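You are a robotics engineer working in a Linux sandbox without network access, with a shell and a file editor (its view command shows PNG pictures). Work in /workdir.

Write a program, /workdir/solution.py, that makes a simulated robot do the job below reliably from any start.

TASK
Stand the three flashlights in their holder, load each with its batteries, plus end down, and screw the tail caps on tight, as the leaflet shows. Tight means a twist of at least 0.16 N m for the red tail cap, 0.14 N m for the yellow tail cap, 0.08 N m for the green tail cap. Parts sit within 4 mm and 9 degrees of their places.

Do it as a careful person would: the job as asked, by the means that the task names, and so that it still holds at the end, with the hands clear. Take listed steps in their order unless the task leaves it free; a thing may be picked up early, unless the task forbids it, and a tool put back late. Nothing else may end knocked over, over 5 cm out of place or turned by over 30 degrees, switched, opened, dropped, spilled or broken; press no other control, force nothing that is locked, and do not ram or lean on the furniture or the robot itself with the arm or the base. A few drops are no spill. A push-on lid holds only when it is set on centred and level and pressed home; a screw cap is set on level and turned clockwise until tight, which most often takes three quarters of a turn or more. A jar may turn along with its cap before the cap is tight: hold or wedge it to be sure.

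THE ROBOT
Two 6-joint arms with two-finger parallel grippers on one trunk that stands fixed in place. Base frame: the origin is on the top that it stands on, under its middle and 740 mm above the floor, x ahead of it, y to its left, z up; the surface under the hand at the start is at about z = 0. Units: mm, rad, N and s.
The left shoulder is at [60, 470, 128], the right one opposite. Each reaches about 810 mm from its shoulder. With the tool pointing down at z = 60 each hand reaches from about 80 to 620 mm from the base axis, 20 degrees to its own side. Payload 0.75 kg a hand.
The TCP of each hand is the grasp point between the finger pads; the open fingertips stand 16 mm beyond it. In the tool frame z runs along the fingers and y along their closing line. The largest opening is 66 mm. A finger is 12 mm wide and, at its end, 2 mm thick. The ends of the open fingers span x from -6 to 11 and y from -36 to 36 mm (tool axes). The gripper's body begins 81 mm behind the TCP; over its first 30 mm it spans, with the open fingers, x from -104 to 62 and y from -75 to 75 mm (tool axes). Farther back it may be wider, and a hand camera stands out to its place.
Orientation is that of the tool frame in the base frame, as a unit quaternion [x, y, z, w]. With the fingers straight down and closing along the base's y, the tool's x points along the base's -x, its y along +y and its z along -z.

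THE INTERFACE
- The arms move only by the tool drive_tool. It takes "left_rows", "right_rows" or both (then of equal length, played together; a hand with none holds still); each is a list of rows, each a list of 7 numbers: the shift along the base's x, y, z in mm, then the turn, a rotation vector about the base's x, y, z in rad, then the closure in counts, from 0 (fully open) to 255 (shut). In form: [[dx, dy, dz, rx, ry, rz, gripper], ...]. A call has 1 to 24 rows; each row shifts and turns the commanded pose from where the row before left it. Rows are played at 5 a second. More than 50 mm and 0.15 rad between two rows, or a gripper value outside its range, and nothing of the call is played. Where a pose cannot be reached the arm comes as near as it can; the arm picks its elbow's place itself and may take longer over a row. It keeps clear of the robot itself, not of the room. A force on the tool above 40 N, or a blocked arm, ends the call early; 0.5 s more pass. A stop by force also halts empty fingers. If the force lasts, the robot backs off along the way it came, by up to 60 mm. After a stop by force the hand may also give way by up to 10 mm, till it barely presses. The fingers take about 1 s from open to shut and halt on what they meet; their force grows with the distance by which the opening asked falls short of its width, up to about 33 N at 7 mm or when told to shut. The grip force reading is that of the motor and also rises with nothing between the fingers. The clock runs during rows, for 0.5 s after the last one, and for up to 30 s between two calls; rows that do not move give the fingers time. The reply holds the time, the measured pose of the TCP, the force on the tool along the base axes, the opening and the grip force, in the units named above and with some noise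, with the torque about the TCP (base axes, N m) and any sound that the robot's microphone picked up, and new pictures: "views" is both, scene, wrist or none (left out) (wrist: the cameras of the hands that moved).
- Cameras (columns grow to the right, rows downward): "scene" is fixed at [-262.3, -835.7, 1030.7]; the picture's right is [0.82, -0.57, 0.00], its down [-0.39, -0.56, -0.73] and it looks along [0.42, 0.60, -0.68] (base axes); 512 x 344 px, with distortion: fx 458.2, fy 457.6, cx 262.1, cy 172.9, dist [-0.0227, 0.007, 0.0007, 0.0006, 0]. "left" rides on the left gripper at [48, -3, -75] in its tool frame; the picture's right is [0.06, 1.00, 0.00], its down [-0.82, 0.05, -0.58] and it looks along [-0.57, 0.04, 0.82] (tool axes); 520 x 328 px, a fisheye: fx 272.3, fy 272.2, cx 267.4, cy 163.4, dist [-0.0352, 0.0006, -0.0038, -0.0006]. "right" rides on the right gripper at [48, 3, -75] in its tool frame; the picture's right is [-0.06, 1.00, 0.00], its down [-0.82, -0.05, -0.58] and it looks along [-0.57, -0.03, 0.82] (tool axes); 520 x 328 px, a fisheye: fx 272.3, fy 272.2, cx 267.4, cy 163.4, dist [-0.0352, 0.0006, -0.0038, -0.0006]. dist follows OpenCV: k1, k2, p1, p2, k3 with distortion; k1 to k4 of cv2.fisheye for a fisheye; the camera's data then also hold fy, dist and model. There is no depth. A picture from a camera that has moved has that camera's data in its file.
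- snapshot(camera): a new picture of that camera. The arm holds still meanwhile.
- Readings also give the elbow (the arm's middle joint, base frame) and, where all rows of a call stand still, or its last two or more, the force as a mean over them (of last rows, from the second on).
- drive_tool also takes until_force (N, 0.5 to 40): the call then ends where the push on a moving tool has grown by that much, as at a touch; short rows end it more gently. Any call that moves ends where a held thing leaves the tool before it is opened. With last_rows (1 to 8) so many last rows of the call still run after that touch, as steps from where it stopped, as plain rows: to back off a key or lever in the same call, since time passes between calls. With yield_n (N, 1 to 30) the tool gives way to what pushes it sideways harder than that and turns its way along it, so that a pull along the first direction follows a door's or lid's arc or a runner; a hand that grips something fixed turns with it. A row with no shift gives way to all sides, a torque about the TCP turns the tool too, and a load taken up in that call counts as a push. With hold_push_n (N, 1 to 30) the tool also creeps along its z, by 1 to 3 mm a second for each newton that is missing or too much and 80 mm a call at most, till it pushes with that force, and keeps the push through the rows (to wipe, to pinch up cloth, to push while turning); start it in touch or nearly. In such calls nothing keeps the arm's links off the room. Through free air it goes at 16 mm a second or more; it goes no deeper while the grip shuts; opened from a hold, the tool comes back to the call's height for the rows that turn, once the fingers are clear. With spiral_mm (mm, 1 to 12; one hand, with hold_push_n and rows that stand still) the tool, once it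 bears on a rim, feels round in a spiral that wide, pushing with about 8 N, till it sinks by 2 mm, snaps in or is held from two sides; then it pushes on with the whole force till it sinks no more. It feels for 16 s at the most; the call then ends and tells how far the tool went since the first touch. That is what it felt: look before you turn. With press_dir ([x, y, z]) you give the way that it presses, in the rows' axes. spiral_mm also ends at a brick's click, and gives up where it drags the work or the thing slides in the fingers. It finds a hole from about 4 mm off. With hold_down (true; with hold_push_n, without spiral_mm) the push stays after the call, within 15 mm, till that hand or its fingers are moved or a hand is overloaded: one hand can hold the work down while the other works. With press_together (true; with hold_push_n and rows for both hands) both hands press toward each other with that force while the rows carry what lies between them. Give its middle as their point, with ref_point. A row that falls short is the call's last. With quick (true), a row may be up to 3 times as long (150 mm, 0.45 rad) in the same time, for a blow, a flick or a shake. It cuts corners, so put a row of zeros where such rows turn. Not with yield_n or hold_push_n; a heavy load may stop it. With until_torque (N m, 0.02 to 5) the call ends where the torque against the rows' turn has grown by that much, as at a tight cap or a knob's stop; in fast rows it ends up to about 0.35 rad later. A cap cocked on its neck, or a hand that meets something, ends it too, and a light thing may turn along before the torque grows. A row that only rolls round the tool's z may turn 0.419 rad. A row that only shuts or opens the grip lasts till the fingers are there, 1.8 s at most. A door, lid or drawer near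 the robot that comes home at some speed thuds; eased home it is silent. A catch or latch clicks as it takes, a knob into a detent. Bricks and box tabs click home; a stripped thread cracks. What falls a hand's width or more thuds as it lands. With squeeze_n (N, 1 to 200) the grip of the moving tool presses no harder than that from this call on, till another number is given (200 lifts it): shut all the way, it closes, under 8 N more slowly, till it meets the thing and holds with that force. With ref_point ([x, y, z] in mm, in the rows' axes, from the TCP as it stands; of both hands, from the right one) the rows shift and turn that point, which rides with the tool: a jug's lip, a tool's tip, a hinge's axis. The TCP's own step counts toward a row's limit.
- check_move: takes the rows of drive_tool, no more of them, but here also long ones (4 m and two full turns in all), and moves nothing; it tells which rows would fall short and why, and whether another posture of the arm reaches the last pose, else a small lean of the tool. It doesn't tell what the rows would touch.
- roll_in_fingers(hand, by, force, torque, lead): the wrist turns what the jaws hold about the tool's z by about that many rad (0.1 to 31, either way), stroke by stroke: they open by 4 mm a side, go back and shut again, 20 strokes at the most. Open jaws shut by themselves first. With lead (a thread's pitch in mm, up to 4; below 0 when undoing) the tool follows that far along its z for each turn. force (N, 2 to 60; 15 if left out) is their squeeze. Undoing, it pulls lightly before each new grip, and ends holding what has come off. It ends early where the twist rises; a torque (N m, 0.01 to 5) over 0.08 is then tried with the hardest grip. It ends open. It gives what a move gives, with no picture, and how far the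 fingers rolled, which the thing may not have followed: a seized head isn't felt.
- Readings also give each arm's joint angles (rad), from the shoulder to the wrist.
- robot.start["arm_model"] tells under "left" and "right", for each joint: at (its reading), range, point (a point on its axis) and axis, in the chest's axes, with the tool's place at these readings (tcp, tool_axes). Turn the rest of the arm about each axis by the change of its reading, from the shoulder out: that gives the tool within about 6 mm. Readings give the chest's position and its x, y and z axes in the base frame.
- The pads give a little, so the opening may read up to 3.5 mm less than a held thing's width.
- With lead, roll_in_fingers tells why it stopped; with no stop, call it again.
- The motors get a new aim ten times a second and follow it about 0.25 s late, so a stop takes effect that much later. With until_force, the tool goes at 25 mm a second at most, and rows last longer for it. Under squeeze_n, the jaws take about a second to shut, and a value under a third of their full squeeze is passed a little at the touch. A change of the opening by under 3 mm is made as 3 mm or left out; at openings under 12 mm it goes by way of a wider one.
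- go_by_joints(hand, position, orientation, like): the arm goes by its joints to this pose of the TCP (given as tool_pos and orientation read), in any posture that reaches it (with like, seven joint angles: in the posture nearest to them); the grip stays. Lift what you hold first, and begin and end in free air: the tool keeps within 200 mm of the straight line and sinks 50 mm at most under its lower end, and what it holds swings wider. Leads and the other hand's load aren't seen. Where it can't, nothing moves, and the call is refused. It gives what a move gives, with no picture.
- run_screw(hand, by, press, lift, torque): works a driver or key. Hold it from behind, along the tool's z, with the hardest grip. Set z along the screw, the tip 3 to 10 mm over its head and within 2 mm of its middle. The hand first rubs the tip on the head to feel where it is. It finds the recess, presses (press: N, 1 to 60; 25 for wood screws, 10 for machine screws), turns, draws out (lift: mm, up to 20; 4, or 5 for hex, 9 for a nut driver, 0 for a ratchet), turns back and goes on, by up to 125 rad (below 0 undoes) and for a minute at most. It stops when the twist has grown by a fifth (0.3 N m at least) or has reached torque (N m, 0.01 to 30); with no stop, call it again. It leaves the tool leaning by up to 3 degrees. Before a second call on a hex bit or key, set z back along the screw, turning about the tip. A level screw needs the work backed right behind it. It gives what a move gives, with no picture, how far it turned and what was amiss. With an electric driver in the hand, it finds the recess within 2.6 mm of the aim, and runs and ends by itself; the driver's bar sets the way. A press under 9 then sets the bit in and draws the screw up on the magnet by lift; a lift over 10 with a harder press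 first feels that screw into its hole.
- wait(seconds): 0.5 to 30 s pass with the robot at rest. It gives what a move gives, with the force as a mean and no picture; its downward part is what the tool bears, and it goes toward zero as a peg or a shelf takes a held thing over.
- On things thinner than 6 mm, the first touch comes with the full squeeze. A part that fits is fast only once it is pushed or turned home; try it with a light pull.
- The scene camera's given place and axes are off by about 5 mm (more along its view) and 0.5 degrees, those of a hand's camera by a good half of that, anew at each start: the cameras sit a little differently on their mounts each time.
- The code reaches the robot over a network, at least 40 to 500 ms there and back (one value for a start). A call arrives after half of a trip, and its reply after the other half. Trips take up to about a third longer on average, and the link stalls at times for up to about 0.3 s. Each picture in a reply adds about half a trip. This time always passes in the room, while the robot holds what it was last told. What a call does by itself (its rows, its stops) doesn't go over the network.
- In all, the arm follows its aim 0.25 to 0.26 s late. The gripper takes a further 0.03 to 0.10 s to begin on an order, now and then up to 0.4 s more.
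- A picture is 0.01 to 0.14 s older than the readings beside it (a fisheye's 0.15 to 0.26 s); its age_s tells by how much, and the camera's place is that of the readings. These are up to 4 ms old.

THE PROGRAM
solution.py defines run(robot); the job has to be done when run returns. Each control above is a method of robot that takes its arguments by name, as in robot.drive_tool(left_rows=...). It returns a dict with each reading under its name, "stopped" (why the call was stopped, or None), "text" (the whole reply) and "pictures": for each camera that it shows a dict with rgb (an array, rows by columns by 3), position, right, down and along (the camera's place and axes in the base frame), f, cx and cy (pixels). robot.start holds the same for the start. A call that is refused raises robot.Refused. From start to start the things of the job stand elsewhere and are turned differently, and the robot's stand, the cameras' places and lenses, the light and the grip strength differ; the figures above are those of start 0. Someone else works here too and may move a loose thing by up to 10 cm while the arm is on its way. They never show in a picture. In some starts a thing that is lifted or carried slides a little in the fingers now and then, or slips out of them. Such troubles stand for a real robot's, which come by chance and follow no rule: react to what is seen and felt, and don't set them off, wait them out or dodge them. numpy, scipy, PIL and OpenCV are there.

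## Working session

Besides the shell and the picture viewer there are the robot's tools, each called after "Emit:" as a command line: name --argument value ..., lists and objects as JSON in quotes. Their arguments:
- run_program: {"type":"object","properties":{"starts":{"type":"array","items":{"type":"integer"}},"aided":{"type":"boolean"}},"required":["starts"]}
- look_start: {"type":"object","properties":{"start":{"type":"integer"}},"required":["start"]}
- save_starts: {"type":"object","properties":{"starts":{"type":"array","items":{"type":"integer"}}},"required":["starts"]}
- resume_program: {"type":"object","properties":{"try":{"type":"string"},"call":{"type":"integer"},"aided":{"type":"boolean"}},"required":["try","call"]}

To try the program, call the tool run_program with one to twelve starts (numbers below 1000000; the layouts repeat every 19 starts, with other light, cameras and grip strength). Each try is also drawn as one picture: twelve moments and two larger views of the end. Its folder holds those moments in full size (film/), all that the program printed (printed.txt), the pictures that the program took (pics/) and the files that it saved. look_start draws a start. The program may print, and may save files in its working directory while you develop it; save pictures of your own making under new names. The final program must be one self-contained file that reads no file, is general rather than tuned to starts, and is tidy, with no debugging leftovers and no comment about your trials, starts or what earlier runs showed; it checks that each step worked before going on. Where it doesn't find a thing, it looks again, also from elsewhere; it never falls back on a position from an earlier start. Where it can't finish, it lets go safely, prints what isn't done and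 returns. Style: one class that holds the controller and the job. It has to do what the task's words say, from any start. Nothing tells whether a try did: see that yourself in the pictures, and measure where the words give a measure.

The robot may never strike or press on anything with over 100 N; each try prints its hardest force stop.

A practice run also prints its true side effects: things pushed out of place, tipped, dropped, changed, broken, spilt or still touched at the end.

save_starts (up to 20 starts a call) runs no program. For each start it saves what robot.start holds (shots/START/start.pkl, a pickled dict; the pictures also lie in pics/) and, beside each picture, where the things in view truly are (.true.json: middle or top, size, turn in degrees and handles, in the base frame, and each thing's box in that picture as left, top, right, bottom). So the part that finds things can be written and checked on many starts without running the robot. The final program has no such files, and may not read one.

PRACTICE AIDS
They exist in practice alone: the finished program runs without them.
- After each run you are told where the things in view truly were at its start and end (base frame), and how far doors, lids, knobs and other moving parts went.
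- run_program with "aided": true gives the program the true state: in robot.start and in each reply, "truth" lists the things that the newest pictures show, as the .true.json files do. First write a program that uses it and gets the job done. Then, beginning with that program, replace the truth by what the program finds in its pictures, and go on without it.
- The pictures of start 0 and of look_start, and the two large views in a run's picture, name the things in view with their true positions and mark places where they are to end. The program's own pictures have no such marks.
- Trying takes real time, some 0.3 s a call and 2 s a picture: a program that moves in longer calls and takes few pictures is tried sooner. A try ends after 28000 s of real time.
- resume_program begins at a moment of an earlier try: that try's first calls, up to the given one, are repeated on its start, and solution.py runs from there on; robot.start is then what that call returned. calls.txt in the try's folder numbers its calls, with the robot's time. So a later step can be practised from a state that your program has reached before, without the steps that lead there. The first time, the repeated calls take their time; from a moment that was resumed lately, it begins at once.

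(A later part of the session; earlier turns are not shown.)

Emit:
run_program --starts '[7,9]' --aided true

```text
start 7: the program ran to its end; ended at 295 s after 171 calls; force stops 0; side effects: fl red cell1 is still touched; picture: runs/014_start7/film.png
truly, at the start (base frame, mm): flashlight holder middle [233.0, -14.0, 14.0], turned 99.0 degrees; red flashlight middle [364.0, -57.0, 84.0], turned -178.0 degrees; d cell middle [258.0, 239.0, 22.0], turned -88.0 degrees; d cell middle [260.0, 179.0, 22.0], turned -88.0 degrees; yellow flashlight middle [339.0, 393.0, 98.0], turned -106.0 degrees; c cell middle [401.0, -266.0, 18.0], turned -120.0 degrees; c cell middle [375.0, -310.0, 18.0], turned -120.0 degrees; c cell middle [349.0, -355.0, 18.0], turned -120.0 degrees; green flashlight middle [154.0, 273.0, 73.0], turned -50.0 degrees; penlight cell middle [256.0, 328.0, 12.0], turned -88.0 degrees; penlight cell middle [257.0, 288.0, 12.0], turned -88.0 degrees; red tail cap middle [387.0, 33.0, 12.0], turned -163.0 degrees; yellow tail cap middle [79.0, -134.0, 12.0], turned -28.0 degrees; green tail cap middle [375.0, -126.0, 12.0], turned -11.0 degrees; battery rest middle [258.0, 248.0, 4.0], turned -88.0 degrees; flashlight leaflet middle [624.0, -31.0, 133.0], turned -101.0 degrees
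truly, at the end (base frame, mm): flashlight holder middle [233.0, -14.0, 14.0], turned 99.0 degrees; red flashlight middle [243.0, -99.0, 94.0], turned -141.0 degrees; d cell middle [240.0, -104.0, 239.0], turned -99.0 degrees; d cell middle [260.0, 179.0, 22.0], turned -88.0 degrees; yellow flashlight middle [229.0, -10.0, 108.0], turned -141.0 degrees; c cell middle [401.0, -266.0, 18.0], turned -120.0 degrees; c cell middle [375.0, -310.0, 18.0], turned -120.0 degrees; c cell middle [349.0, -355.0, 18.0], turned -120.0 degrees; green flashlight middle [215.0, 72.0, 83.0], turned -81.0 degrees; penlight cell middle [256.0, 328.0, 12.0], turned -88.0 degrees; penlight cell middle [257.0, 288.0, 12.0], turned -88.0 degrees; red tail cap middle [387.0, 33.0, 12.0], turned -163.0 degrees; yellow tail cap middle [79.0, -134.0, 12.0], turned -28.0 degrees; green tail cap middle [375.0, -126.0, 12.0], turned -11.0 degrees; battery rest middle [375.0, -310.0, 4.0], turned -120.0 degrees; flashlight leaflet middle [624.0, -31.0, 133.0], turned -101.0 degrees
Mishap the D cell 1 is not seen where it was expected

start 9: the program ran to its end; ended at 338 s after 186 calls; force stops 0; side effects: fl red cell1 is still touched; picture: runs/014_start9/film.png
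truly, at the start (base frame, mm): flashlight holder middle [202.0, -11.0, 14.0], turned 164.0 degrees; red flashlight middle [406.0, 17.0, 84.0], turned -146.0 degrees; d cell middle [247.0, 217.0, 22.0], turned -82.0 degrees; d cell middle [255.0, 158.0, 22.0], turned -82.0 degrees; yellow flashlight middle [450.0, 301.0, 98.0], turned 56.0 degrees; c cell middle [242.0, -192.0, 18.0], turned -106.0 degrees; c cell middle [227.0, -242.0, 18.0], turned -106.0 degrees; c cell middle [213.0, -292.0, 18.0], turned -106.0 degrees; green flashlight middle [337.0, 270.0, 73.0], turned 157.0 degrees; penlight cell middle [235.0, 305.0, 12.0], turned -82.0 degrees; penlight cell middle [241.0, 265.0, 12.0], turned -82.0 degrees; red tail cap middle [372.0, 176.0, 12.0], turned -89.0 degrees; yellow tail cap middle [431.0, -239.0, 12.0], turned -141.0 degrees; green tail cap middle [328.0, -154.0, 12.0], turned -94.0 degrees; battery rest middle [246.0, 226.0, 4.0], turned -82.0 degrees; battery rest middle [227.0, -241.0, 4.0], turned -106.0 degrees
truly, at the end (base frame, mm): flashlight holder middle [202.0, -11.0, 14.0], turned 164.0 degrees; red flashlight middle [283.0, -38.0, 94.0], turned 164.0 degrees; d cell middle [285.0, -42.0, 238.0], turned 116.0 degrees; d cell middle [255.0, 158.0, 22.0], turned -82.0 degrees; yellow flashlight middle [195.0, -13.0, 108.0], turned 44.0 degrees; c cell middle [242.0, -192.0, 18.0], turned -106.0 degrees; c cell middle [227.0, -242.0, 18.0], turned -106.0 degrees; c cell middle [213.0, -292.0, 18.0], turned -106.0 degrees; green flashlight middle [116.0, 9.0, 83.0], turned 104.0 degrees; penlight cell middle [235.0, 305.0, 12.0], turned -82.0 degrees; penlight cell middle [240.0, 266.0, 12.0], turned -82.0 degrees; red tail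 cap middle [372.0, 176.0, 12.0], turned -89.0 degrees; yellow tail cap middle [431.0, -239.0, 12.0], turned -141.0 degrees; green tail cap middle [328.0, -154.0, 12.0], turned -94.0 degrees; battery rest middle [227.0, -241.0, 4.0], turned -106.0 degrees; flashlight leaflet middle [578.0, 9.0, 133.0], turned -90.0 degrees
Mishap the D cell 1 is not seen where it was expected
```

```bash
cd /workdir; cut -c1-230 runs/014_start7/notes.txt; cat > dev/ov.py <<'E'
import sys,cv2,numpy as np
run=sys.argv[1]; ims=[cv2.imread(f'/workdir/runs/{run}/o{int(n):03d}.jpg') for n in sys.argv[2:]]
cols=1 if len(ims)==1 else 2 if len(ims)<=6 else 3; f=1 if len(ims)<=2 else 0.8 if len(ims)<=4 else 0.62
ims=[cv2.resize(i,None,fx=f,fy=f,interpolation=cv2.INTER_AREA) for i in ims]
while len(ims)%cols: ims.append(ims[0]*0)
cv2.imwrite('/workdir/v/a.png',np.vstack([np.hstack(ims[i:i+cols]) for i in range(0,len(ims),cols)]))
E
ls runs/014_start7 | tr '\n' ' '
```

```text
PICK green flashlight left 70
 1 c36 l in tool [ -0.4  -4.6 246.5] [ 0.  0. -1.] op 48.9 err [-2.3 -3.   0.9] tilt 0 F [3.5, -4.8, 3.6] hh0.77/1 D10.58/1 D1+0.57/0 D20.52/1 D2+0.50/0 yl0.66/0 A10.76/0 A20.80/0 gl0.57/0 gl+0.55/1
 2 c38 l in tool [  5.3   0.3 185.9] [-0. -0. -1.] op 48.9 err [-2.4 -2.8  0.9] tilt 0 F [-0.5, -0.5, 3.9] hh0.81/0 rl0.88/1 rc1.00/1 D10.63/0 D1+0.40/0 D20.59/2 D2+0.58/0 yl0.89/1 A10.68/0 A20.66/0 gl0.60/2 gl+0.60/1
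 3 c40 l in tool [  4.2   0.4 133.9] [-0. -0. -1.] op 48.9 err [-2.4 -2.9  0.8] tilt 0 F [0.7, -0.4, 4.3] hh0.84/0 rl0.89/0 rc1.00/0 D10.74/0 D20.72/1 yl0.92/2 A10.63/1 A1+0.63/0 A20.00/0 A2+0.00/0 gl0.59/1 gl+0.59/1
 4 c47 l in tool [  1.4   0.  124.1] [ 0.  0. -1.] op 23.8 err [-2.8 -3.2  0.3] tilt 0 F [-0.1, -0.6, -4.3] rl0.83/0 rc1.00/0 D20.64/0 D2+0.65/0 yl0.92/0 A10.79/0 A20.52/0 A2+0.54/0 gl0.65/1
LINE green flashlight
 5 c49 l tip [-1.1  0.1 51.2] sd [0.6 0.6 0.8] lean [ 0.3 -0.4] err [-2.   0.3 -0.6] tilt 1 F [-3.0, 8.7, -4.0] rc1.00/2 hh0.80/2 gl0.60/0 gl+0.59/0
 6 c51 l tip [ 0.8  0.8 31.7] sd [0.5 0.5 0.7] lean [-0.4 -0.3] err [-2.   0.1 -1. ] tilt 1 F [0.2, -1.9, 2.0] rc0.91/0 hh0.80/0 gl0.64/0 gl+0.67/0
 7 c56 l tip [ 0.7  0.6 22.9] sd [0.5 0.5 0.7] lean [-0.6 -0.2] err [-1.3 -0.  -0.8] tilt 0 F [2.7, -9.3, 1.0] rc0.93/0 hh0.80/0 gl0.61/0 gl+0.58/1
 8 c61 l tip [-1.8  2.1 23. ] sd [0.4 0.4 0.6] lean [-0.4 -0.2] err [-1.6  0.5 -0.7] tilt 0 F [3.1, -9.2, 0.8] rc0.92/0 hh0.83/0 gl0.69/0
 9 c66 l tip [-0.   2.3 23.1] sd [0.4 0.4 0.6] lean [-0.5 -0.3] err [-1.9  0.6 -0.6] tilt 1 F [-0.9, 2.0, -4.7] rc0.94/0 hh0.88/0 gl0.67/0
 10 c71 l tip [ 0.4  0.2 23.8] sd [0.4 0.4 0.6] lean [-0.7  0.1] err [-1.8  0.  -0.9] tilt 0 F [1.9, -5.6, -1.8] rc0.92/0 hh0.80/0 gl0.67/0
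 11 c73 l tip [-0.5  0.1 14.2] sd [0.4 0.4 0.6] lean [-0.8  0.3] err [-1.8  0.2 -1.5] tilt 0 F [1.2, -0.2, 2.8] rc0.93/0 hh0.84/0 gl0.67/0
 12 c75 l tip [-0.  -0.5 -0.8] sd [0.4 0.4 0.5] lean [-0.8  0.5] err [-1.5 -0.2 -0.5] tilt 0 F [1.5, -2.4, 8.4] rc0.98/0 hh0.82/0 gl0.68/0
 13 c78 l in tool [  2.9  -0.4 177.2] [ 0.  0. -1.] op 48.6 err [-1.8 -2.8  0.5] tilt 0 F [-0.6, 0.7, -3.8] hh0.79/0 rc0.93/0 gc0.95/2 gl0.56/2 gl+0.55/2
PICK red flashlight right 155
 14 c80 r in tool [  4.5  -4.8 220.2] [-0.  0. -1.] op 65.9 err [ 1.1 -2.1  0. ] tilt 0 F [-8.7, -11.5, -6.7] hh0.80/2 rc1.00/1 D10.41/0 D1+0.39/0 D20.77/1 gl0.65/4 gl+0.61/1 gc1.00/1 rl0.72/3
 15 c82 r in tool [  4.6  -0.2 201.4] [-0. -0. -1.] op 65.9 err [ 1.2 -2.   0.1] tilt 0 F [8.5, 10.8, 5.2] hh0.78/1 rc0.97/0 D10.17/0 D20.74/2 gl0.84/0 gc0.89/0 rl0.70/1
 16 c85 r in tool [  3.4  -2.  156.3] [ 0.  0. -1.] op 65.9 err [ 1.2 -2.   0.1] tilt 0 F [5.7, 6.7, 0.4] hh0.88/0 rc0.96/0 D20.59/1 D2+0.56/3 gl0.83/0 gc0.82/0 rl0.72/1
 17 c90 r in tool [  2.5   0.2 145.8] [ 0. -0. -1.] op 41.9 err [ 1.  -2.2  0.5] tilt 1 F [-9.3, -12.0, -8.7] hh0.79/0 D10.24/0 D20.66/1 gl0.89/0 gc0.98/0 rl0.78/1
LINE red flashlight
 18 c93 r tip [-2.5 -1.8 57.1] sd [0.5 0.5 0.7] lean [0.7 1. ] err [ 0.6 -0.2 -0.2] tilt 1 F [5.6, 10.4, 1.3] D10.81/1 D20.91/1 yc0.85/0 gl0.89/5 gc1.00/3 hh0.91/0 rl0.84/0
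 19 c95 r tip [-1.6  0.7 31.4] sd [0.5 0.4 0.6] lean [0.3 0.5] err [ 0.7 -0.5  0.1] tilt 1 F [5.4, 10.2, -0.1] D10.93/0 D20.77/1 yc0.90/0 gl0.88/2 gc1.00/1 hh0.87/0 rl0.82/0
 20 c97 r tip [-0.9  1.  23.3] sd [0.4 0.4 0.5] lean [-0.1 -0.1] err [-0.1 -0.1  0. ] tilt 0 F [4.0, 9.3, 0.4] D10.92/0 D20.79/1 yc0.83/2 gl0.88/0 gc1.00/0 hh0.88/1 rl0.84/0
 21 c101 r tip [-0.3  1.4 24.2] sd [0.4 0.4 0.5] lean [-0.2 -0.1] err [ 0.3  0.2 -0.1] tilt 0 F [4.1, 7.9, 0.0] D10.89/0 D20.81/0 yc0.85/1 gl0.88/0 gc1.00/0 hh0.82/0 rl0.81/0
 22 c104 r tip [-0.5  0.8 22.5] sd [0.4 0.3 0.4] lean [-0.3 -0.1] err [ 0.1 -0.4 -0.8] tilt 0 F [3.1, 7.1, 0.4] D10.90/0 D20.81/0 yc0.81/0 gl0.90/0 gc1.00/0 hh0.84/0 rl0.84/0
 23 c109 r tip [-2.1  0.3 21.2] sd [0.3 0.3 0.4] lean [0.3 0.6] err [ 0.3  0.2 -0.1] tilt 1 F [1.7, 5.7, -2.2] D10.90/0 D20.78/0 yc0.82/0 gl0.89/0 gc1.00/0 hh0.83/0 rl0.80/0
 24 c111 r tip [-0.4  0.2 11.2] sd [0.3 0.3 0.4] lean [0.  0.3] err [ 0.6 -0.3 -0. ] tilt 1 F [3.8, 8.1, 0.7] D10.84/0 D20.81/0 yc0.91/0 gl0.90/0 gc1.00/0 hh0.93/0 rl0.83/0
 25 c113 r tip [0.2 0.8 0.1] sd [0.3 0.3 0.4] lean [-0.   0.3] err [ 0.1  0.2 -0.2] tilt 1 F [1.6, 1.9, 14.0] D10.93/0 D20.83/0 yc0.82/0 gl0.83/1 gc1.00/0 hh0.92/0 rl0.83/0
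 26 c116 r in tool [  2.8   0.8 197.7] [ 0.  0. -1.] op 65.9 err [-0.2 -3.3 -0. ] tilt 0 F [-0.4, 0.2, -4.3] hh0.92/0 rc1.00/0 D10.77/0 D20.84/0 yc0.69/1 gl0.83/0 gc1.00/0 rl0.69/1
PICK yellow flashlight left 210
 27 c119 l in tool [ -1.7  -1.7 297.6] [ 0. -0. -1.] op 60.8 err [-3.8 -1.2  0.4] tilt 0 F [-5.1, 2.2, -4.7] D10.50/0 D1+0.49/0 D20.43/0 D2+0.48/0 gl0.49/2 gl+0.60/3 A10.68/1 A20.68/0 yl0.45/16 yl+0.47/0
 28 c122 l in tool [  5.5  -2.3 228.8] [-0.  0. -1.] op 60.8 err [-3.8 -1.1  0.4] tilt 0 F [-4.9, 1.7, -3.8] D10.45/0 D1+0.46/0 D20.46/0 D2+0.48/0 gl0.87/1 A10.69/0 A20.69/0 yl0.56/0 yl+0.58/0
 29 c124 l in tool [  3.9  -0.1 183.2] [-0.  0. -1.] op 60.8 err [-3.9 -1.   0.4] tilt 0 F [0.2, 0.4, 3.5] D10.59/0 D1+0.59/0 D20.53/0 D2+0.56/0 gl0.00/0 gl+0.00/0 A10.65/0 A1+0.70/0 A20.74/0 yl0.66/0
 30 c129 l in tool [  3.8  -1.3 174.2] [ 0.  0. -1.] op 34.6 err [-3.4 -1.1  0.9] tilt 0 F [0.0, -0.5, -5.1] D10.51/0 D1+0.51/0 D20.41/0 D2+0.46/0 gl0.45/2 gl+0.44/1 A10.66/0 A20.74/0 yl0.74/1
LINE yellow flashlight
 31 c132 l tip [-2.9 -4.3 54. ] sd [0.7 0.6 0.6] lean [-0.4  0. ] err [-0.4 -0.  -0.3] tilt 0 F [-3.6, 11.2, -6.3] rl0.78/3 rc1.00/2 yc0.81/3 C10.34/11 C1+0.34/0 C20.42/11 C2+0.41/1 hh0.89/1 yl0.78/1
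 32 c136 l tip [ 0.3  0.5 30.4] sd [0.6 0.6 0.5] lean [-0.1  0.1] err [-0.5 -0.  -0.9] tilt 0 F [4.6, -17.0, 2.8] rl0.88/1 rc1.00/1 yc0.81/1 C10.34/9 C1+0.38/1 C20.37/1 C2+0.37/0 hh0.68/0 yl0.79/0
 33 c139 l tip [ 0.8  0.9 22.8] sd [0.5 0.5 0.5] lean [-0.1 -0. ] err [-0.2  0.1 -0.5] tilt 0 F [3.8, -11.3, 0.6] rl0.84/1 rc1.00/0 yc0.80/0 C10.35/9 C1+0.39/4 C20.36/1 C2+0.39/4 hh0.67/0 yl0.75/0
 34 c144 l tip [-0.9  0.9 22. ] sd [0.5 0.5 0.4] lean [-0.4 -0.1] err [-0.4  1.  -0.3] tilt 0 F [4.8, -15.2, 3.4] rl0.85/0 rc1.00/0 yc0.79/0 C10.36/8 C1+0.36/3 C20.37/1 C2+0.37/0 hh0.72/0 yl0.74/0
 35 c147 l tip [ 0.2  0.3 21.8] sd [0.5 0.4 0.4] lean [-0.5  0.1] err [-0.4  0.7 -0.5] tilt 0 F [4.0, -15.6, 3.0] rl0.75/0 rc1.00/0 yc0.80/0 C10.34/9 C1+0.39/3 C20.36/1 C2+0.36/0 hh0.75/0 yl0.79/0
 36 c149 l tip [ 0.2  0.9 14.7] sd [0.5 0.4 0.4] lean [-0.6  0.4] err [-0.6  0.8 -0.6] tilt 0 F [3.9, -15.5, 3.0] rl0.84/0 rc1.00/0 yc0.84/0 C10.34/9 C1+0.40/6 C20.36/1 C2+0.37/0 hh0.69/0 yl0.77/0
 37 c151 l tip [ 0.1  0.6 -0.2] sd [0.4 0.4 0.4] lean [-0.5  0.4] err [-0.5  0.5 -0.6] tilt 1 F [3.7, -13.1, 3.5] rl0.86/0 rc1.00/0 yc0.82/0 C10.35/8 C1+0.33/0 C20.39/1 C2+0.38/0 C30.42/4 hh0.81/0 yl0.85/0
 38 c154 l in tool [  4.1  -4.1 228. ] [-0.  0. -1.] op 60.5 err [-1.8 -2.5  0.2] tilt 0 F [-3.8, 13.4, -7.6] hh0.83/0 rl0.85/3 rc1.00/0 yc0.78/1 C20.38/1 C2+0.38/0 gc1.00/1 yl0.63/1 yl+0.65/0
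PICK D cell 1 left 265
 39 c157 l in tool [ -4.3  -7.  131.1] [-1.   0.  -0.3] op 49.7 err [-3.5 -1.4 -0.5] tilt 90 F [5.6, -5.6, 0.6] hh0.86/1 D20.69/2 gl0.61/0 gl+0.70/1 A10.62/0 A1+0.68/0 A20.75/1 D10.73/1
 40 c161 l in tool [18.6  0.4 61. ] [-0.9  0.  -0.3] op 49.7 err [-3.6 -1.5 -0.5] tilt 90 F [-4.5, 3.9, -0.3] hh0.81/2 D20.65/2 D2+0.47/0 A10.55/1 A1+0.45/0 A20.53/0 A2+0.58/0 D10.65/0 D1+0.68/0
 41 c164 l in tool [30.6  0.3 26.8] [-0.9 -0.  -0.3] op 49.7 err [-3.5 -1.5 -0.5] tilt 90 F [4.7, -4.1, -2.1] D20.60/1 D2+0.55/1 A10.50/1 A1+0.48/0 A20.48/0 A2+0.64/0 D10.57/0 D1+0.59/0
 42 c168 l in tool [31.8 -0.1 18.5] [-0.9  0.  -0.3] op 32.4 err [-4.2 -1.8 -0.8] tilt 90 F [-0.5, 0.7, -6.4] hh0.68/1 D20.58/1 D2+0.50/0 A10.56/0 A1+0.43/0 A20.63/1 D10.54/1 D1+0.53/0
LINE D cell 1
 43 c171 l tip [ 0.  -2.4 26.9] sd [1.2 1.3 2.1] lean [-0.5 -1.4] err [ 2.7  0.6 -3.6] tilt 178 F [0.8, 13.4, -4.4] yl0.35/2 yl+0.39/1 D10.32/0 D1+0.28/4
calls.txt film film.png log.pkl notes.txt o001.jpg o002.jpg o003.jpg o004.jpg o005.jpg o006.jpg o007.jpg o008.jpg o009.jpg o010.jpg o011.jpg o012.jpg o013.jpg o014.jpg o015.jpg o016.jpg o017.jpg o018.jpg o019.jpg o020.jpg o021.jpg o022.jpg o023.jpg o024.jpg o025.jpg o026.jpg o027.jpg o028.jpg o029.jpg o030.jpg o031.jpg o032.jpg o033.jpg o034.jpg o035.jpg o036.jpg o037.jpg o038.jpg o039.jpg o040.jpg o041.jpg o042.jpg o043.jpg pics printed.txt solution.py 
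```

```bash
cd /workdir && ls && wc -l src/* dev/* && cat src/a_head.py src/b_geom.py
```

```text
dev
pics
runs
shots
solution.py
src
start0
v
    53 src/a_head.py
    62 src/b_geom.py
   217 src/c_arm.py
   397 src/d_vis.py
   383 src/e_job.py
    66 src/f_plan.py
   142 src/g_steps.py
   142 dev/arm.py
    89 dev/base.py
     4 dev/build.py
    27 dev/c1.py
    37 dev/c2.py
  4485 dev/cal.pkl
    35 dev/cover.py
    73 dev/dv.py
    23 dev/e1.py
    24 dev/e2.py
    43 dev/e3.py
    44 dev/e4.py
    51 dev/e5.py
    26 dev/e6.py
    49 dev/e7.py
    21 dev/f1.py
    29 dev/f2.py
    20 dev/f3.py
    42 dev/f4.py
    22 dev/fake.py
     1 dev/head.py
    23 dev/j1.py
    30 dev/lay.py
     9 dev/lib.py
     6 dev/ov.py
    11 dev/plot.py
    50 dev/rec.py
    17 dev/sheet.py
    51 dev/sv.py
     6 dev/t1.py
    11 dev/t2.py
    17 dev/t3.py
    17 dev/t4.py
    17 dev/t5.py
    21 dev/t6.py
    37 dev/t7.py
   225 dev/vis.py
     8 dev/x1.py
     9 dev/x2.py
  7172 total
"""Stands three flashlights in their holder, loads their cells and screws their tail caps on.

The hand cameras do the sensing. Outline models of the parts are fitted to the pictures, and one
Kalman filter keeps the poses of all parts together with the errors of the arms and camera mounts.
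Lengths are in mm, angles in rad; a pose is a 4 x 4 matrix. Each loose part has its origin at the
end that goes in first, and its z axis points up once it is in place.
"""
from types import SimpleNamespace as Bag

import cv2
import numpy as np
from scipy import ndimage
from scipy.sparse.csgraph import dijkstra
from scipy.spatial.transform import Rotation

HANDS = ("left", "right")
UP = np.array([0.0, 0, 1])

RED, YELLOW, GREEN, BLUE, BLACK, SLATE, PALE, OTHER = range(8)
KITS = [
    Bag(name="red", colour=RED, socket=-85.5, flat=26, height=168, tube=22.2, thread=20.45, bore=17.7,
        cap=24.5, twist=0.16, cell="D", cells=2, cell_radius=16.4, cell_length=61, band=15.3),
    Bag(name="yellow", colour=YELLOW, socket=5.0, flat=22, height=196, tube=18.5, thread=16.6, bore=13.75,
        cap=20.5, twist=0.14, cell="C", cells=3, cell_radius=12.8, cell_length=50, band=12.7),
    Bag(name="green", colour=GREEN, socket=88.5, flat=15, height=147, tube=12.6, thread=10.5, bore=7.95,
        cap=15.0, twist=0.08, cell="AA", cells=2, cell_radius=7.0, cell_length=50, band=12.3)]
PLATE_TOP, SOCKET_TOP, SOCKET_Y = 9.7, 28.0, 4.0
CAP_HEIGHT, THREAD_LENGTH, REST_LIFT = 24.0, 10.0, 5.2

SHOULDER = {"left": np.array([60.0, 470, 128]), "right": np.array([60.0, -470, 128])}
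UPPER_ARM, FOREARM, HAND = np.array([59.55, 0, 300]), 300.0, 199.7
TOOL_AXES = np.array([[0, 0, 1.0], [0, 1, 0], [-1, 0, 0]])
Q_LOW = np.array([-2.9, -1.72, 0.34, -2.93, 0.16, -2.95])
Q_HIGH = np.array([2.9, 1.16, 2.98, 2.93, 2.13, 2.95])
Q_WEIGHT = np.array([450, 400, 300, 170, 200, 90.0])
DEAD_BAND = np.array([2, 15, 8, 3, 4, 3]) / 1000
OFFSET_DOUBT = np.array([20, 8, 10, 25, 35, 25]) / 1000
DRIFT_DOUBT, DRIFT_WAY = np.array([1, 2.5, 3, 4, 5, 2]) / 1000, 200.0
MOUNT_DOUBT = np.array([3, 3, 3, 0.005, 0.005, 0.005])
MIRROR = {"left": np.ones(6), "right": np.array([-1, 1, 1, -1, 1, -1])}
PARKED = np.array([0.1, -0.45, 1.6, 0, 1.9, 0])
SURVEY = np.array([[-0.99, -0.07, 1.32, 0, 1.39, -2.4], [-0.27, -0.07, 1.32, 0, 2.0, -2.4],
                   [-0.23, -0.31, 1.51, 0, 1.83, -1.0], [-0.64, -0.07, 1.27, 0, 2.04, 0.6],
                   [-0.53, -0.19, 1.55, 0, 1.58, 1.8], [-0.24, 0.06, 1.19, 0, 1.79, 2.4],
                   [0.79, -0.66, 1.71, 0, 1.79, 2.4]])
FULL_OPENING = 66.0
FINGER = np.array([[-28.8, 7.7, -60], [-1.0, 0, 15.8], [9.1, 0.26, 16.5], [19.7, 27.0, -40]])
POLE = np.array([[*p, 26] for p in np.linspace([20, 0, 50], [-160, 0, 600], 20)] + [[10, 0, 45, 62]])
MAP_LOW, MAP_STEP, MAP_SHAPE = np.array([-200.0, -800, 0]), 10.0, (100, 160, 40)


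class Mishap(Exception):
    """A step did not work out; the text tells what was found."""


# ---------------------------------------------------------------- rigid motions

def frame(R=np.eye(3), p=(0, 0, 0)):
    T = np.eye(4)
    T[:3, :3], T[:3, 3] = R, p
    return T


def shift(x, y, z):
    return frame(p=(x, y, z))


def inverse(T):
    return frame(T[:3, :3].T, -T[:3, :3].T @ T[:3, 3])


def apply(T, points):
    return points @ T[:3, :3].T + T[:3, 3]


def nudge(d):
    """The rigid motion of a shift d[:3] and a rotation vector d[3:]."""
    return frame(cv2.Rodrigues(np.array(d[3:], float))[0], d[:3])


def rotation_vector(R):
    return Rotation.from_matrix(R).as_rotvec()


def adjoint(T):
    """Carries a small motion (shift, turn) from the frame T into its parent frame."""
    R = T[:3, :3]
    return np.block([[R, np.cross(T[:3, 3], R.T).T], [np.zeros((3, 3)), R]])


def turn(axis, angle):
    """Rotation matrices about x (0), y (1) or z (2), for one angle or many."""
    angle = np.asarray(angle, float)
    R = np.zeros(angle.shape + (3, 3))
    i, j = (axis + 1) % 3, (axis + 2) % 3
    R[..., axis, axis] = 1
    R[..., i, i] = R[..., j, j] = np.cos(angle)
    R[..., j, i], R[..., i, j] = np.sin(angle), -np.sin(angle)
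    return R


def spin(angle):
    return frame(turn(2, angle))


def circle(count):
    return np.arange(count) * 2 * np.pi / count


def unit(v):
    return v / (np.linalg.norm(v, axis=-1, keepdims=True) + 1e-12)


def ramp(x, low, high):
    return np.clip((x - low) / (high - low), 0, 1)
```

```bash
cd /workdir && cat src/c_arm.py
```

```text
# ---------------------------------------------------------------- arms and free space

def chain(hand, q):
    """Elbow, wrist, tool point, and the axes of base, forearm and tool, for one or many postures."""
    q = np.asarray(q, float)
    base = turn(2, q[..., 0])
    elbow = SHOULDER[hand] + base @ turn(1, q[..., 1]) @ UPPER_ARM
    forearm = base @ turn(1, q[..., 1] + q[..., 2] - np.pi / 2) @ turn(0, q[..., 3])
    wrist = elbow + FOREARM * forearm[..., 0]
    tool = forearm @ turn(1, q[..., 4]) @ turn(0, q[..., 5]) @ TOOL_AXES
    return Bag(elbow=elbow, wrist=wrist, tcp=wrist + HAND * tool[..., 2], base=base, forearm=forearm, tool=tool)


def forward(hand, q):
    links = chain(hand, q)
    return frame(links.tool, links.tcp)


def backward(hand, T, slack=0.0):
    """The elbow-up posture that puts the tool at T, or None."""
    w = T[:3, 3] - HAND * T[:3, 2] - SHOULDER[hand]
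    out, far, upper = np.hypot(w[0], w[1]), np.linalg.norm(w), np.linalg.norm(UPPER_ARM)
    if not 60 < far < upper + FOREARM:
        return None
    lean = np.arctan2(out, w[2]) - np.arccos((upper**2 + far**2 - FOREARM**2) / (2 * upper * far))
    pitch = np.arctan2(upper * np.cos(lean) - w[2], out - upper * np.sin(lean))
    swing, lift = np.arctan2(w[1], w[0]), lean - np.arctan2(UPPER_ARM[0], UPPER_ARM[2])
    M = (turn(2, swing) @ turn(1, pitch)).T @ T[:3, :3] @ TOOL_AXES.T
    q = np.array([swing, lift, pitch - lift + np.pi / 2, np.arctan2(M[1, 0], -M[2, 0]),
                  np.arccos(np.clip(M[0, 0], -1, 1)), np.arctan2(M[0, 1], M[0, 2])])
    return q if np.all(q > Q_LOW - slack) and np.all(q < Q_HIGH + slack) else None


def joint_motions(hand, q):
    """The small motion (shift, turn) in the base frame that each joint gives the tool, as columns."""
    links = chain(hand, q)
    axes = np.array([UP, links.base[:, 1], links.base[:, 1], links.forearm[:, 0], links.forearm[:, 1], links.tool[:, 2]])
    points = np.array([SHOULDER[hand], SHOULDER[hand], links.elbow, links.wrist, links.wrist, links.wrist])
    return np.vstack([np.cross(points, axes).T, axes.T])


def aim(heading, tilt=0.0, roll=0.0):
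    """Tool axes with the fingers leaning by tilt toward heading; at roll 0 the camera is behind them."""
    return turn(2, heading) @ turn(1, np.pi / 2 - tilt) @ turn(0, roll) @ TOOL_AXES


def viewpoint(point, distance, heading, tilt, roll=0.0):
    """The tool pose whose camera sees a point at this distance, just beyond the fingertips."""
    R = aim(heading, tilt, roll)
    return frame(R, point - R @ (np.array([48, 0, -75]) + distance * np.array([-0.29, 0, 0.957])))


def hand_balls(opening):
    """Balls (x, y, z, radius) in the tool frame that cover the gripper."""
    finger = [(0, 14, 2), (8, 14, 2), (-2, 4, 4.5), (8, 4, 4.5), (-5, -12, 8), (10, -12, 8), (-11, -30, 11),
              (2, -30, 11), (16, -30, 11), (-19, -52, 14), (2, -52, 14), (24, -52, 14), (-14, -72, 13), (19, -72, 13)]
    balls = [(x, side * (opening / 2 + 0.85 * r), z, r) for x, z, r in finger for side in (-1, 1)]
    balls += [(x, y, -95, 17) for x in (-14, 14) for y in (-60, -30, 0, 30, 60)]
    return np.array(balls + [(45, -14, -96, 19), (45, 14, -96, 19), (46, 0, -77, 12), (-80, 0, -104, 31),
                             (-45, 0, -120, 24), (0, 0, -130, 38), (0, 0, -165, 35), (0, 0, -200, 37)], float)


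def load_balls(thing, pose):
    """Balls that cover a part which has this pose in the tool frame."""
    r, length = thing.radius, thing.length
    balls = [(0, 0, z, min(r, length / 2)) for z in np.linspace(min(r, length / 2), max(length - r, length / 2), 6)]
    balls += [((r - 5) * np.cos(a), (r - 5) * np.sin(a), z, 5) for a in circle(6) for z in (5, length - 5)]
    balls = np.array(balls)
    return np.column_stack([apply(pose, balls[:, :3]), balls[:, 3]])


def arm_balls(hand, q, on_tool):
    """Middles (postures, balls, 3) and radii of the balls of a hand and its arm."""
    links = chain(hand, np.atleast_2d(q))
    t = np.linspace(0, 1, 8, endpoint=False)[:, None]
    fore = links.elbow[:, None] + t * (links.wrist - links.elbow)[:, None]
    upper = links.elbow[:, None] + t[1:5] * (SHOULDER[hand] - links.elbow)[:, None]
    tool = links.tcp[:, None] + on_tool[:, :3] @ links.tool.transpose(0, 2, 1)
    return np.concatenate([tool, fore, upper], 1), np.concatenate([on_tool[:, 3], [36] * 8, [48] * 4])


def map_points():
    """The middles of the map's squares, on the table."""
    return MAP_LOW + MAP_STEP * np.moveaxis(np.indices((*MAP_SHAPE[:2], 1)), 0, -1)[:, :, 0]


def distance_field(heights):
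    """The signed distance from whatever stands on the map's squares with these heights."""
    for shoulder in SHOULDER.values():
        heights = heights * (np.linalg.norm((map_points() - shoulder)[..., :2], axis=-1) > 130)
    full = np.arange(MAP_SHAPE[2]) * MAP_STEP < heights[..., None]
    return MAP_STEP * (ndimage.distance_transform_edt(~full) - ndimage.distance_transform_edt(full) + full - 0.5)


def gaps(P, world):
    """The distance of points from the nearest thing of the world."""
    cell = np.moveaxis((P - MAP_LOW) / MAP_STEP, -1, 0)
    gap = ndimage.map_coordinates(world.field, cell, order=1, mode="nearest")
    gap = np.minimum(gap + np.maximum(cell[2] - MAP_SHAPE[2] + 1, 0) * MAP_STEP, P[..., 2] - world.floor)
    for T, half in world.blocks:
        local = np.abs(apply(inverse(T), P))
        d = (local if len(half) == 3 else np.stack([np.hypot(local[..., 0], local[..., 1]), local[..., 2]], -1)) - half
        gap = np.minimum(gap, np.linalg.norm(np.maximum(d, 0), axis=-1) + np.minimum(d.max(-1), 0))
    B = world.balls[:, :3]
    squares = (P**2).sum(-1)[..., None] - 2 * P @ B.T + (B**2).sum(1)
    return np.minimum(gap, (np.sqrt(np.maximum(squares, 0)) - world.balls[:, 3]).min(-1))


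def clearance(hand, q, on_tool, world):
    """For each posture and each ball of the arm, its gap to the world and to the arm's own column."""
    P, radius = arm_balls(hand, q, on_tool)
    gap, count = gaps(P, world), len(on_tool)
    column = np.clip(P[:, :count], SHOULDER[hand] * [1, 1, 0], SHOULDER[hand] + 60 * UP)
    gap[:, :count] = np.minimum(gap[:, :count], np.linalg.norm(P[:, :count] - column, axis=-1) - 75)
    return gap - radius


def find_path(hand, start, goal, on_tool, world, rng, upright=None):
    """Postures from start to goal that keep clear of the world, or None.

    Where upright is given, that direction of the tool frame keeps pointing about upward.
    """
    ends = np.array([start, goal])
    end_gap = clearance(hand, ends, on_tool, world)

    def fine(q, margin):
        away = np.linalg.norm((q[:, None] - ends) * Q_WEIGHT, axis=2)
        needed = np.minimum(margin, (end_gap - 1.5 + 0.15 * away[..., None]).min(1))
        good = (clearance(hand, q, on_tool, world) >= needed).all(1)
        return good if upright is None else good & (chain(hand, q).tool[:, 2] @ upright > 0.8)

    def free(a, b, margin):
        return fine(np.linspace(a, b, 2 + int(np.linalg.norm((b - a) * Q_WEIGHT) / 14)), margin).all()

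    for margin, count, spread in ((36, 160, 0.8), (26, 260, 1.0), (17, 400, 1.3), (10, 500, 1.3)):
        if free(start, goal, margin):
            return ends
        t = np.clip(rng.uniform(-0.25, 1.25, (3 * count, 1)), 0, 1)
        noise = rng.normal(size=(3 * count, 6)) * [0.25, 0.3, 0.3, 0.1, 0.15, 0.4] - [0, 0.2, 0, 0, 0, 0]
        noise *= spread * rng.uniform(0.1, 1.3, (3 * count, 1))
        noise[:, 4] -= (noise[:, 1] + noise[:, 2]) * rng.uniform(0.3 if upright is None else 0.8, 1, 3 * count)
        nodes = np.clip(start + t * (goal - start) + noise, Q_LOW, Q_HIGH)
        nodes = np.vstack([ends, nodes[fine(nodes, margin)][:count]])
        cost = np.linalg.norm((nodes[:, None] - nodes) * Q_WEIGHT, axis=2)
        cost, checked = cost + cost**2 / 1500 + 30, set()
        for _ in range(250):
            before = dijkstra(cost, indices=0, return_predecessors=True)[1]
            route = [1]
            while route[-1] > 0:
                route.append(before[route[-1]])
            if route[-1] < 0:
                break
            for a, b in zip(route, route[1:]):
                if (a, b) not in checked and not free(nodes[a], nodes[b], margin):
                    cost[a, b] = cost[b, a] = 0
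                    break
                checked.add((a, b))
            else:
                path, rest = [start], list(nodes[route[-2::-1]])
                while rest:
                    k = next(k for k in range(len(rest) - 1, -1, -1) if k == 0 or free(path[-1], rest[k], margin))
                    path, rest = path + [rest[k]], rest[k + 1:]
    return None


def pace(hand, corners, step):
    """Postures along a path, one for each row, at most step mm apart and slower at its corners."""
    rows = []
    for a, b in zip(corners, corners[1:]):
        fine = np.linspace(a, b, 60)
        links = chain(hand, fine)
        turned = np.linalg.norm(np.diff(links.tool, axis=0), axis=(1, 2)) / np.sqrt(2)
        moved = np.maximum(np.linalg.norm(np.diff(links.tcp, axis=0), axis=1), np.abs(b - a).max() / 59 * 200)
        way = np.concatenate([[0], np.cumsum(np.maximum(moved / step, turned / (step * 0.003)) + 1e-9)])
        count = int(np.ceil(way[-1])) + 2
        speed = np.minimum(np.minimum(np.arange(count) + 1, count - np.arange(count)) / 3, 1)
        t = np.interp(np.cumsum(speed) / speed.sum() * way[-1], way, np.linspace(0, 1, 60))
        rows += list(a + t[:, None] * (b - a))
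    return rows


def grasp_pose(thing, tilt, roll=0.0):
    """The tool's pose in a thing's frame, the fingers leaning by tilt from the way that it goes in."""
    if thing.kind == "light":
        height, pad = thing.length - 32, 10.0
    elif thing.kind == "cap":
        height, pad = 13.0, 10.0
    else:
        height, pad = 0.22 * thing.length + 17, np.clip(22 - thing.radius, 9, 14.5)
    R = aim(0, tilt, roll)
    return frame(R, UP * height - R @ [4, 0, pad])


def grip_width(thing):
    return 2 * (thing.kit.tube if thing.kind == "light" else thing.radius)


def open_width(thing):
    return min(grip_width(thing) + (17 if thing.kind == "cell" else 24), FULL_OPENING)


def rate(hand, poses, lifts, on_tool, world):
    """For each tool pose, how awkward it is to hold it at these heights above it; infinite if impossible."""
    costs = np.full(len(poses), np.inf)
    postures = [[backward(hand, shift(0, 0, z) @ T) for z in lifts] for T in poses]
    reached = [n for n, some in enumerate(postures) if all(q is not None for q in some)]
    if reached:
        q = np.array([postures[n] for n in reached])
        gap = clearance(hand, q.reshape(-1, 6), on_tool, world).reshape(len(q), -1)
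        crowded = np.sort(ramp(gap, 35, 0)**3, axis=1)[:, -6:].sum(1)
        limits = (ramp(np.minimum(q - Q_LOW, Q_HIGH - q) / [0.3, 0.2, 0.25, 0.5, 0.25, 0.5], 1, 0)**2).sum(2).max(1)
        twisted = np.ptp(q, axis=1).max(1)**2 + 0.05 * q[:, 0, 5]**2 + 0.1 * q[:, 0, 3]**2
        costs[reached] = np.where(gap.min(1) > 2.5, crowded + 2 * limits + twisted, np.inf)
    return costs
```

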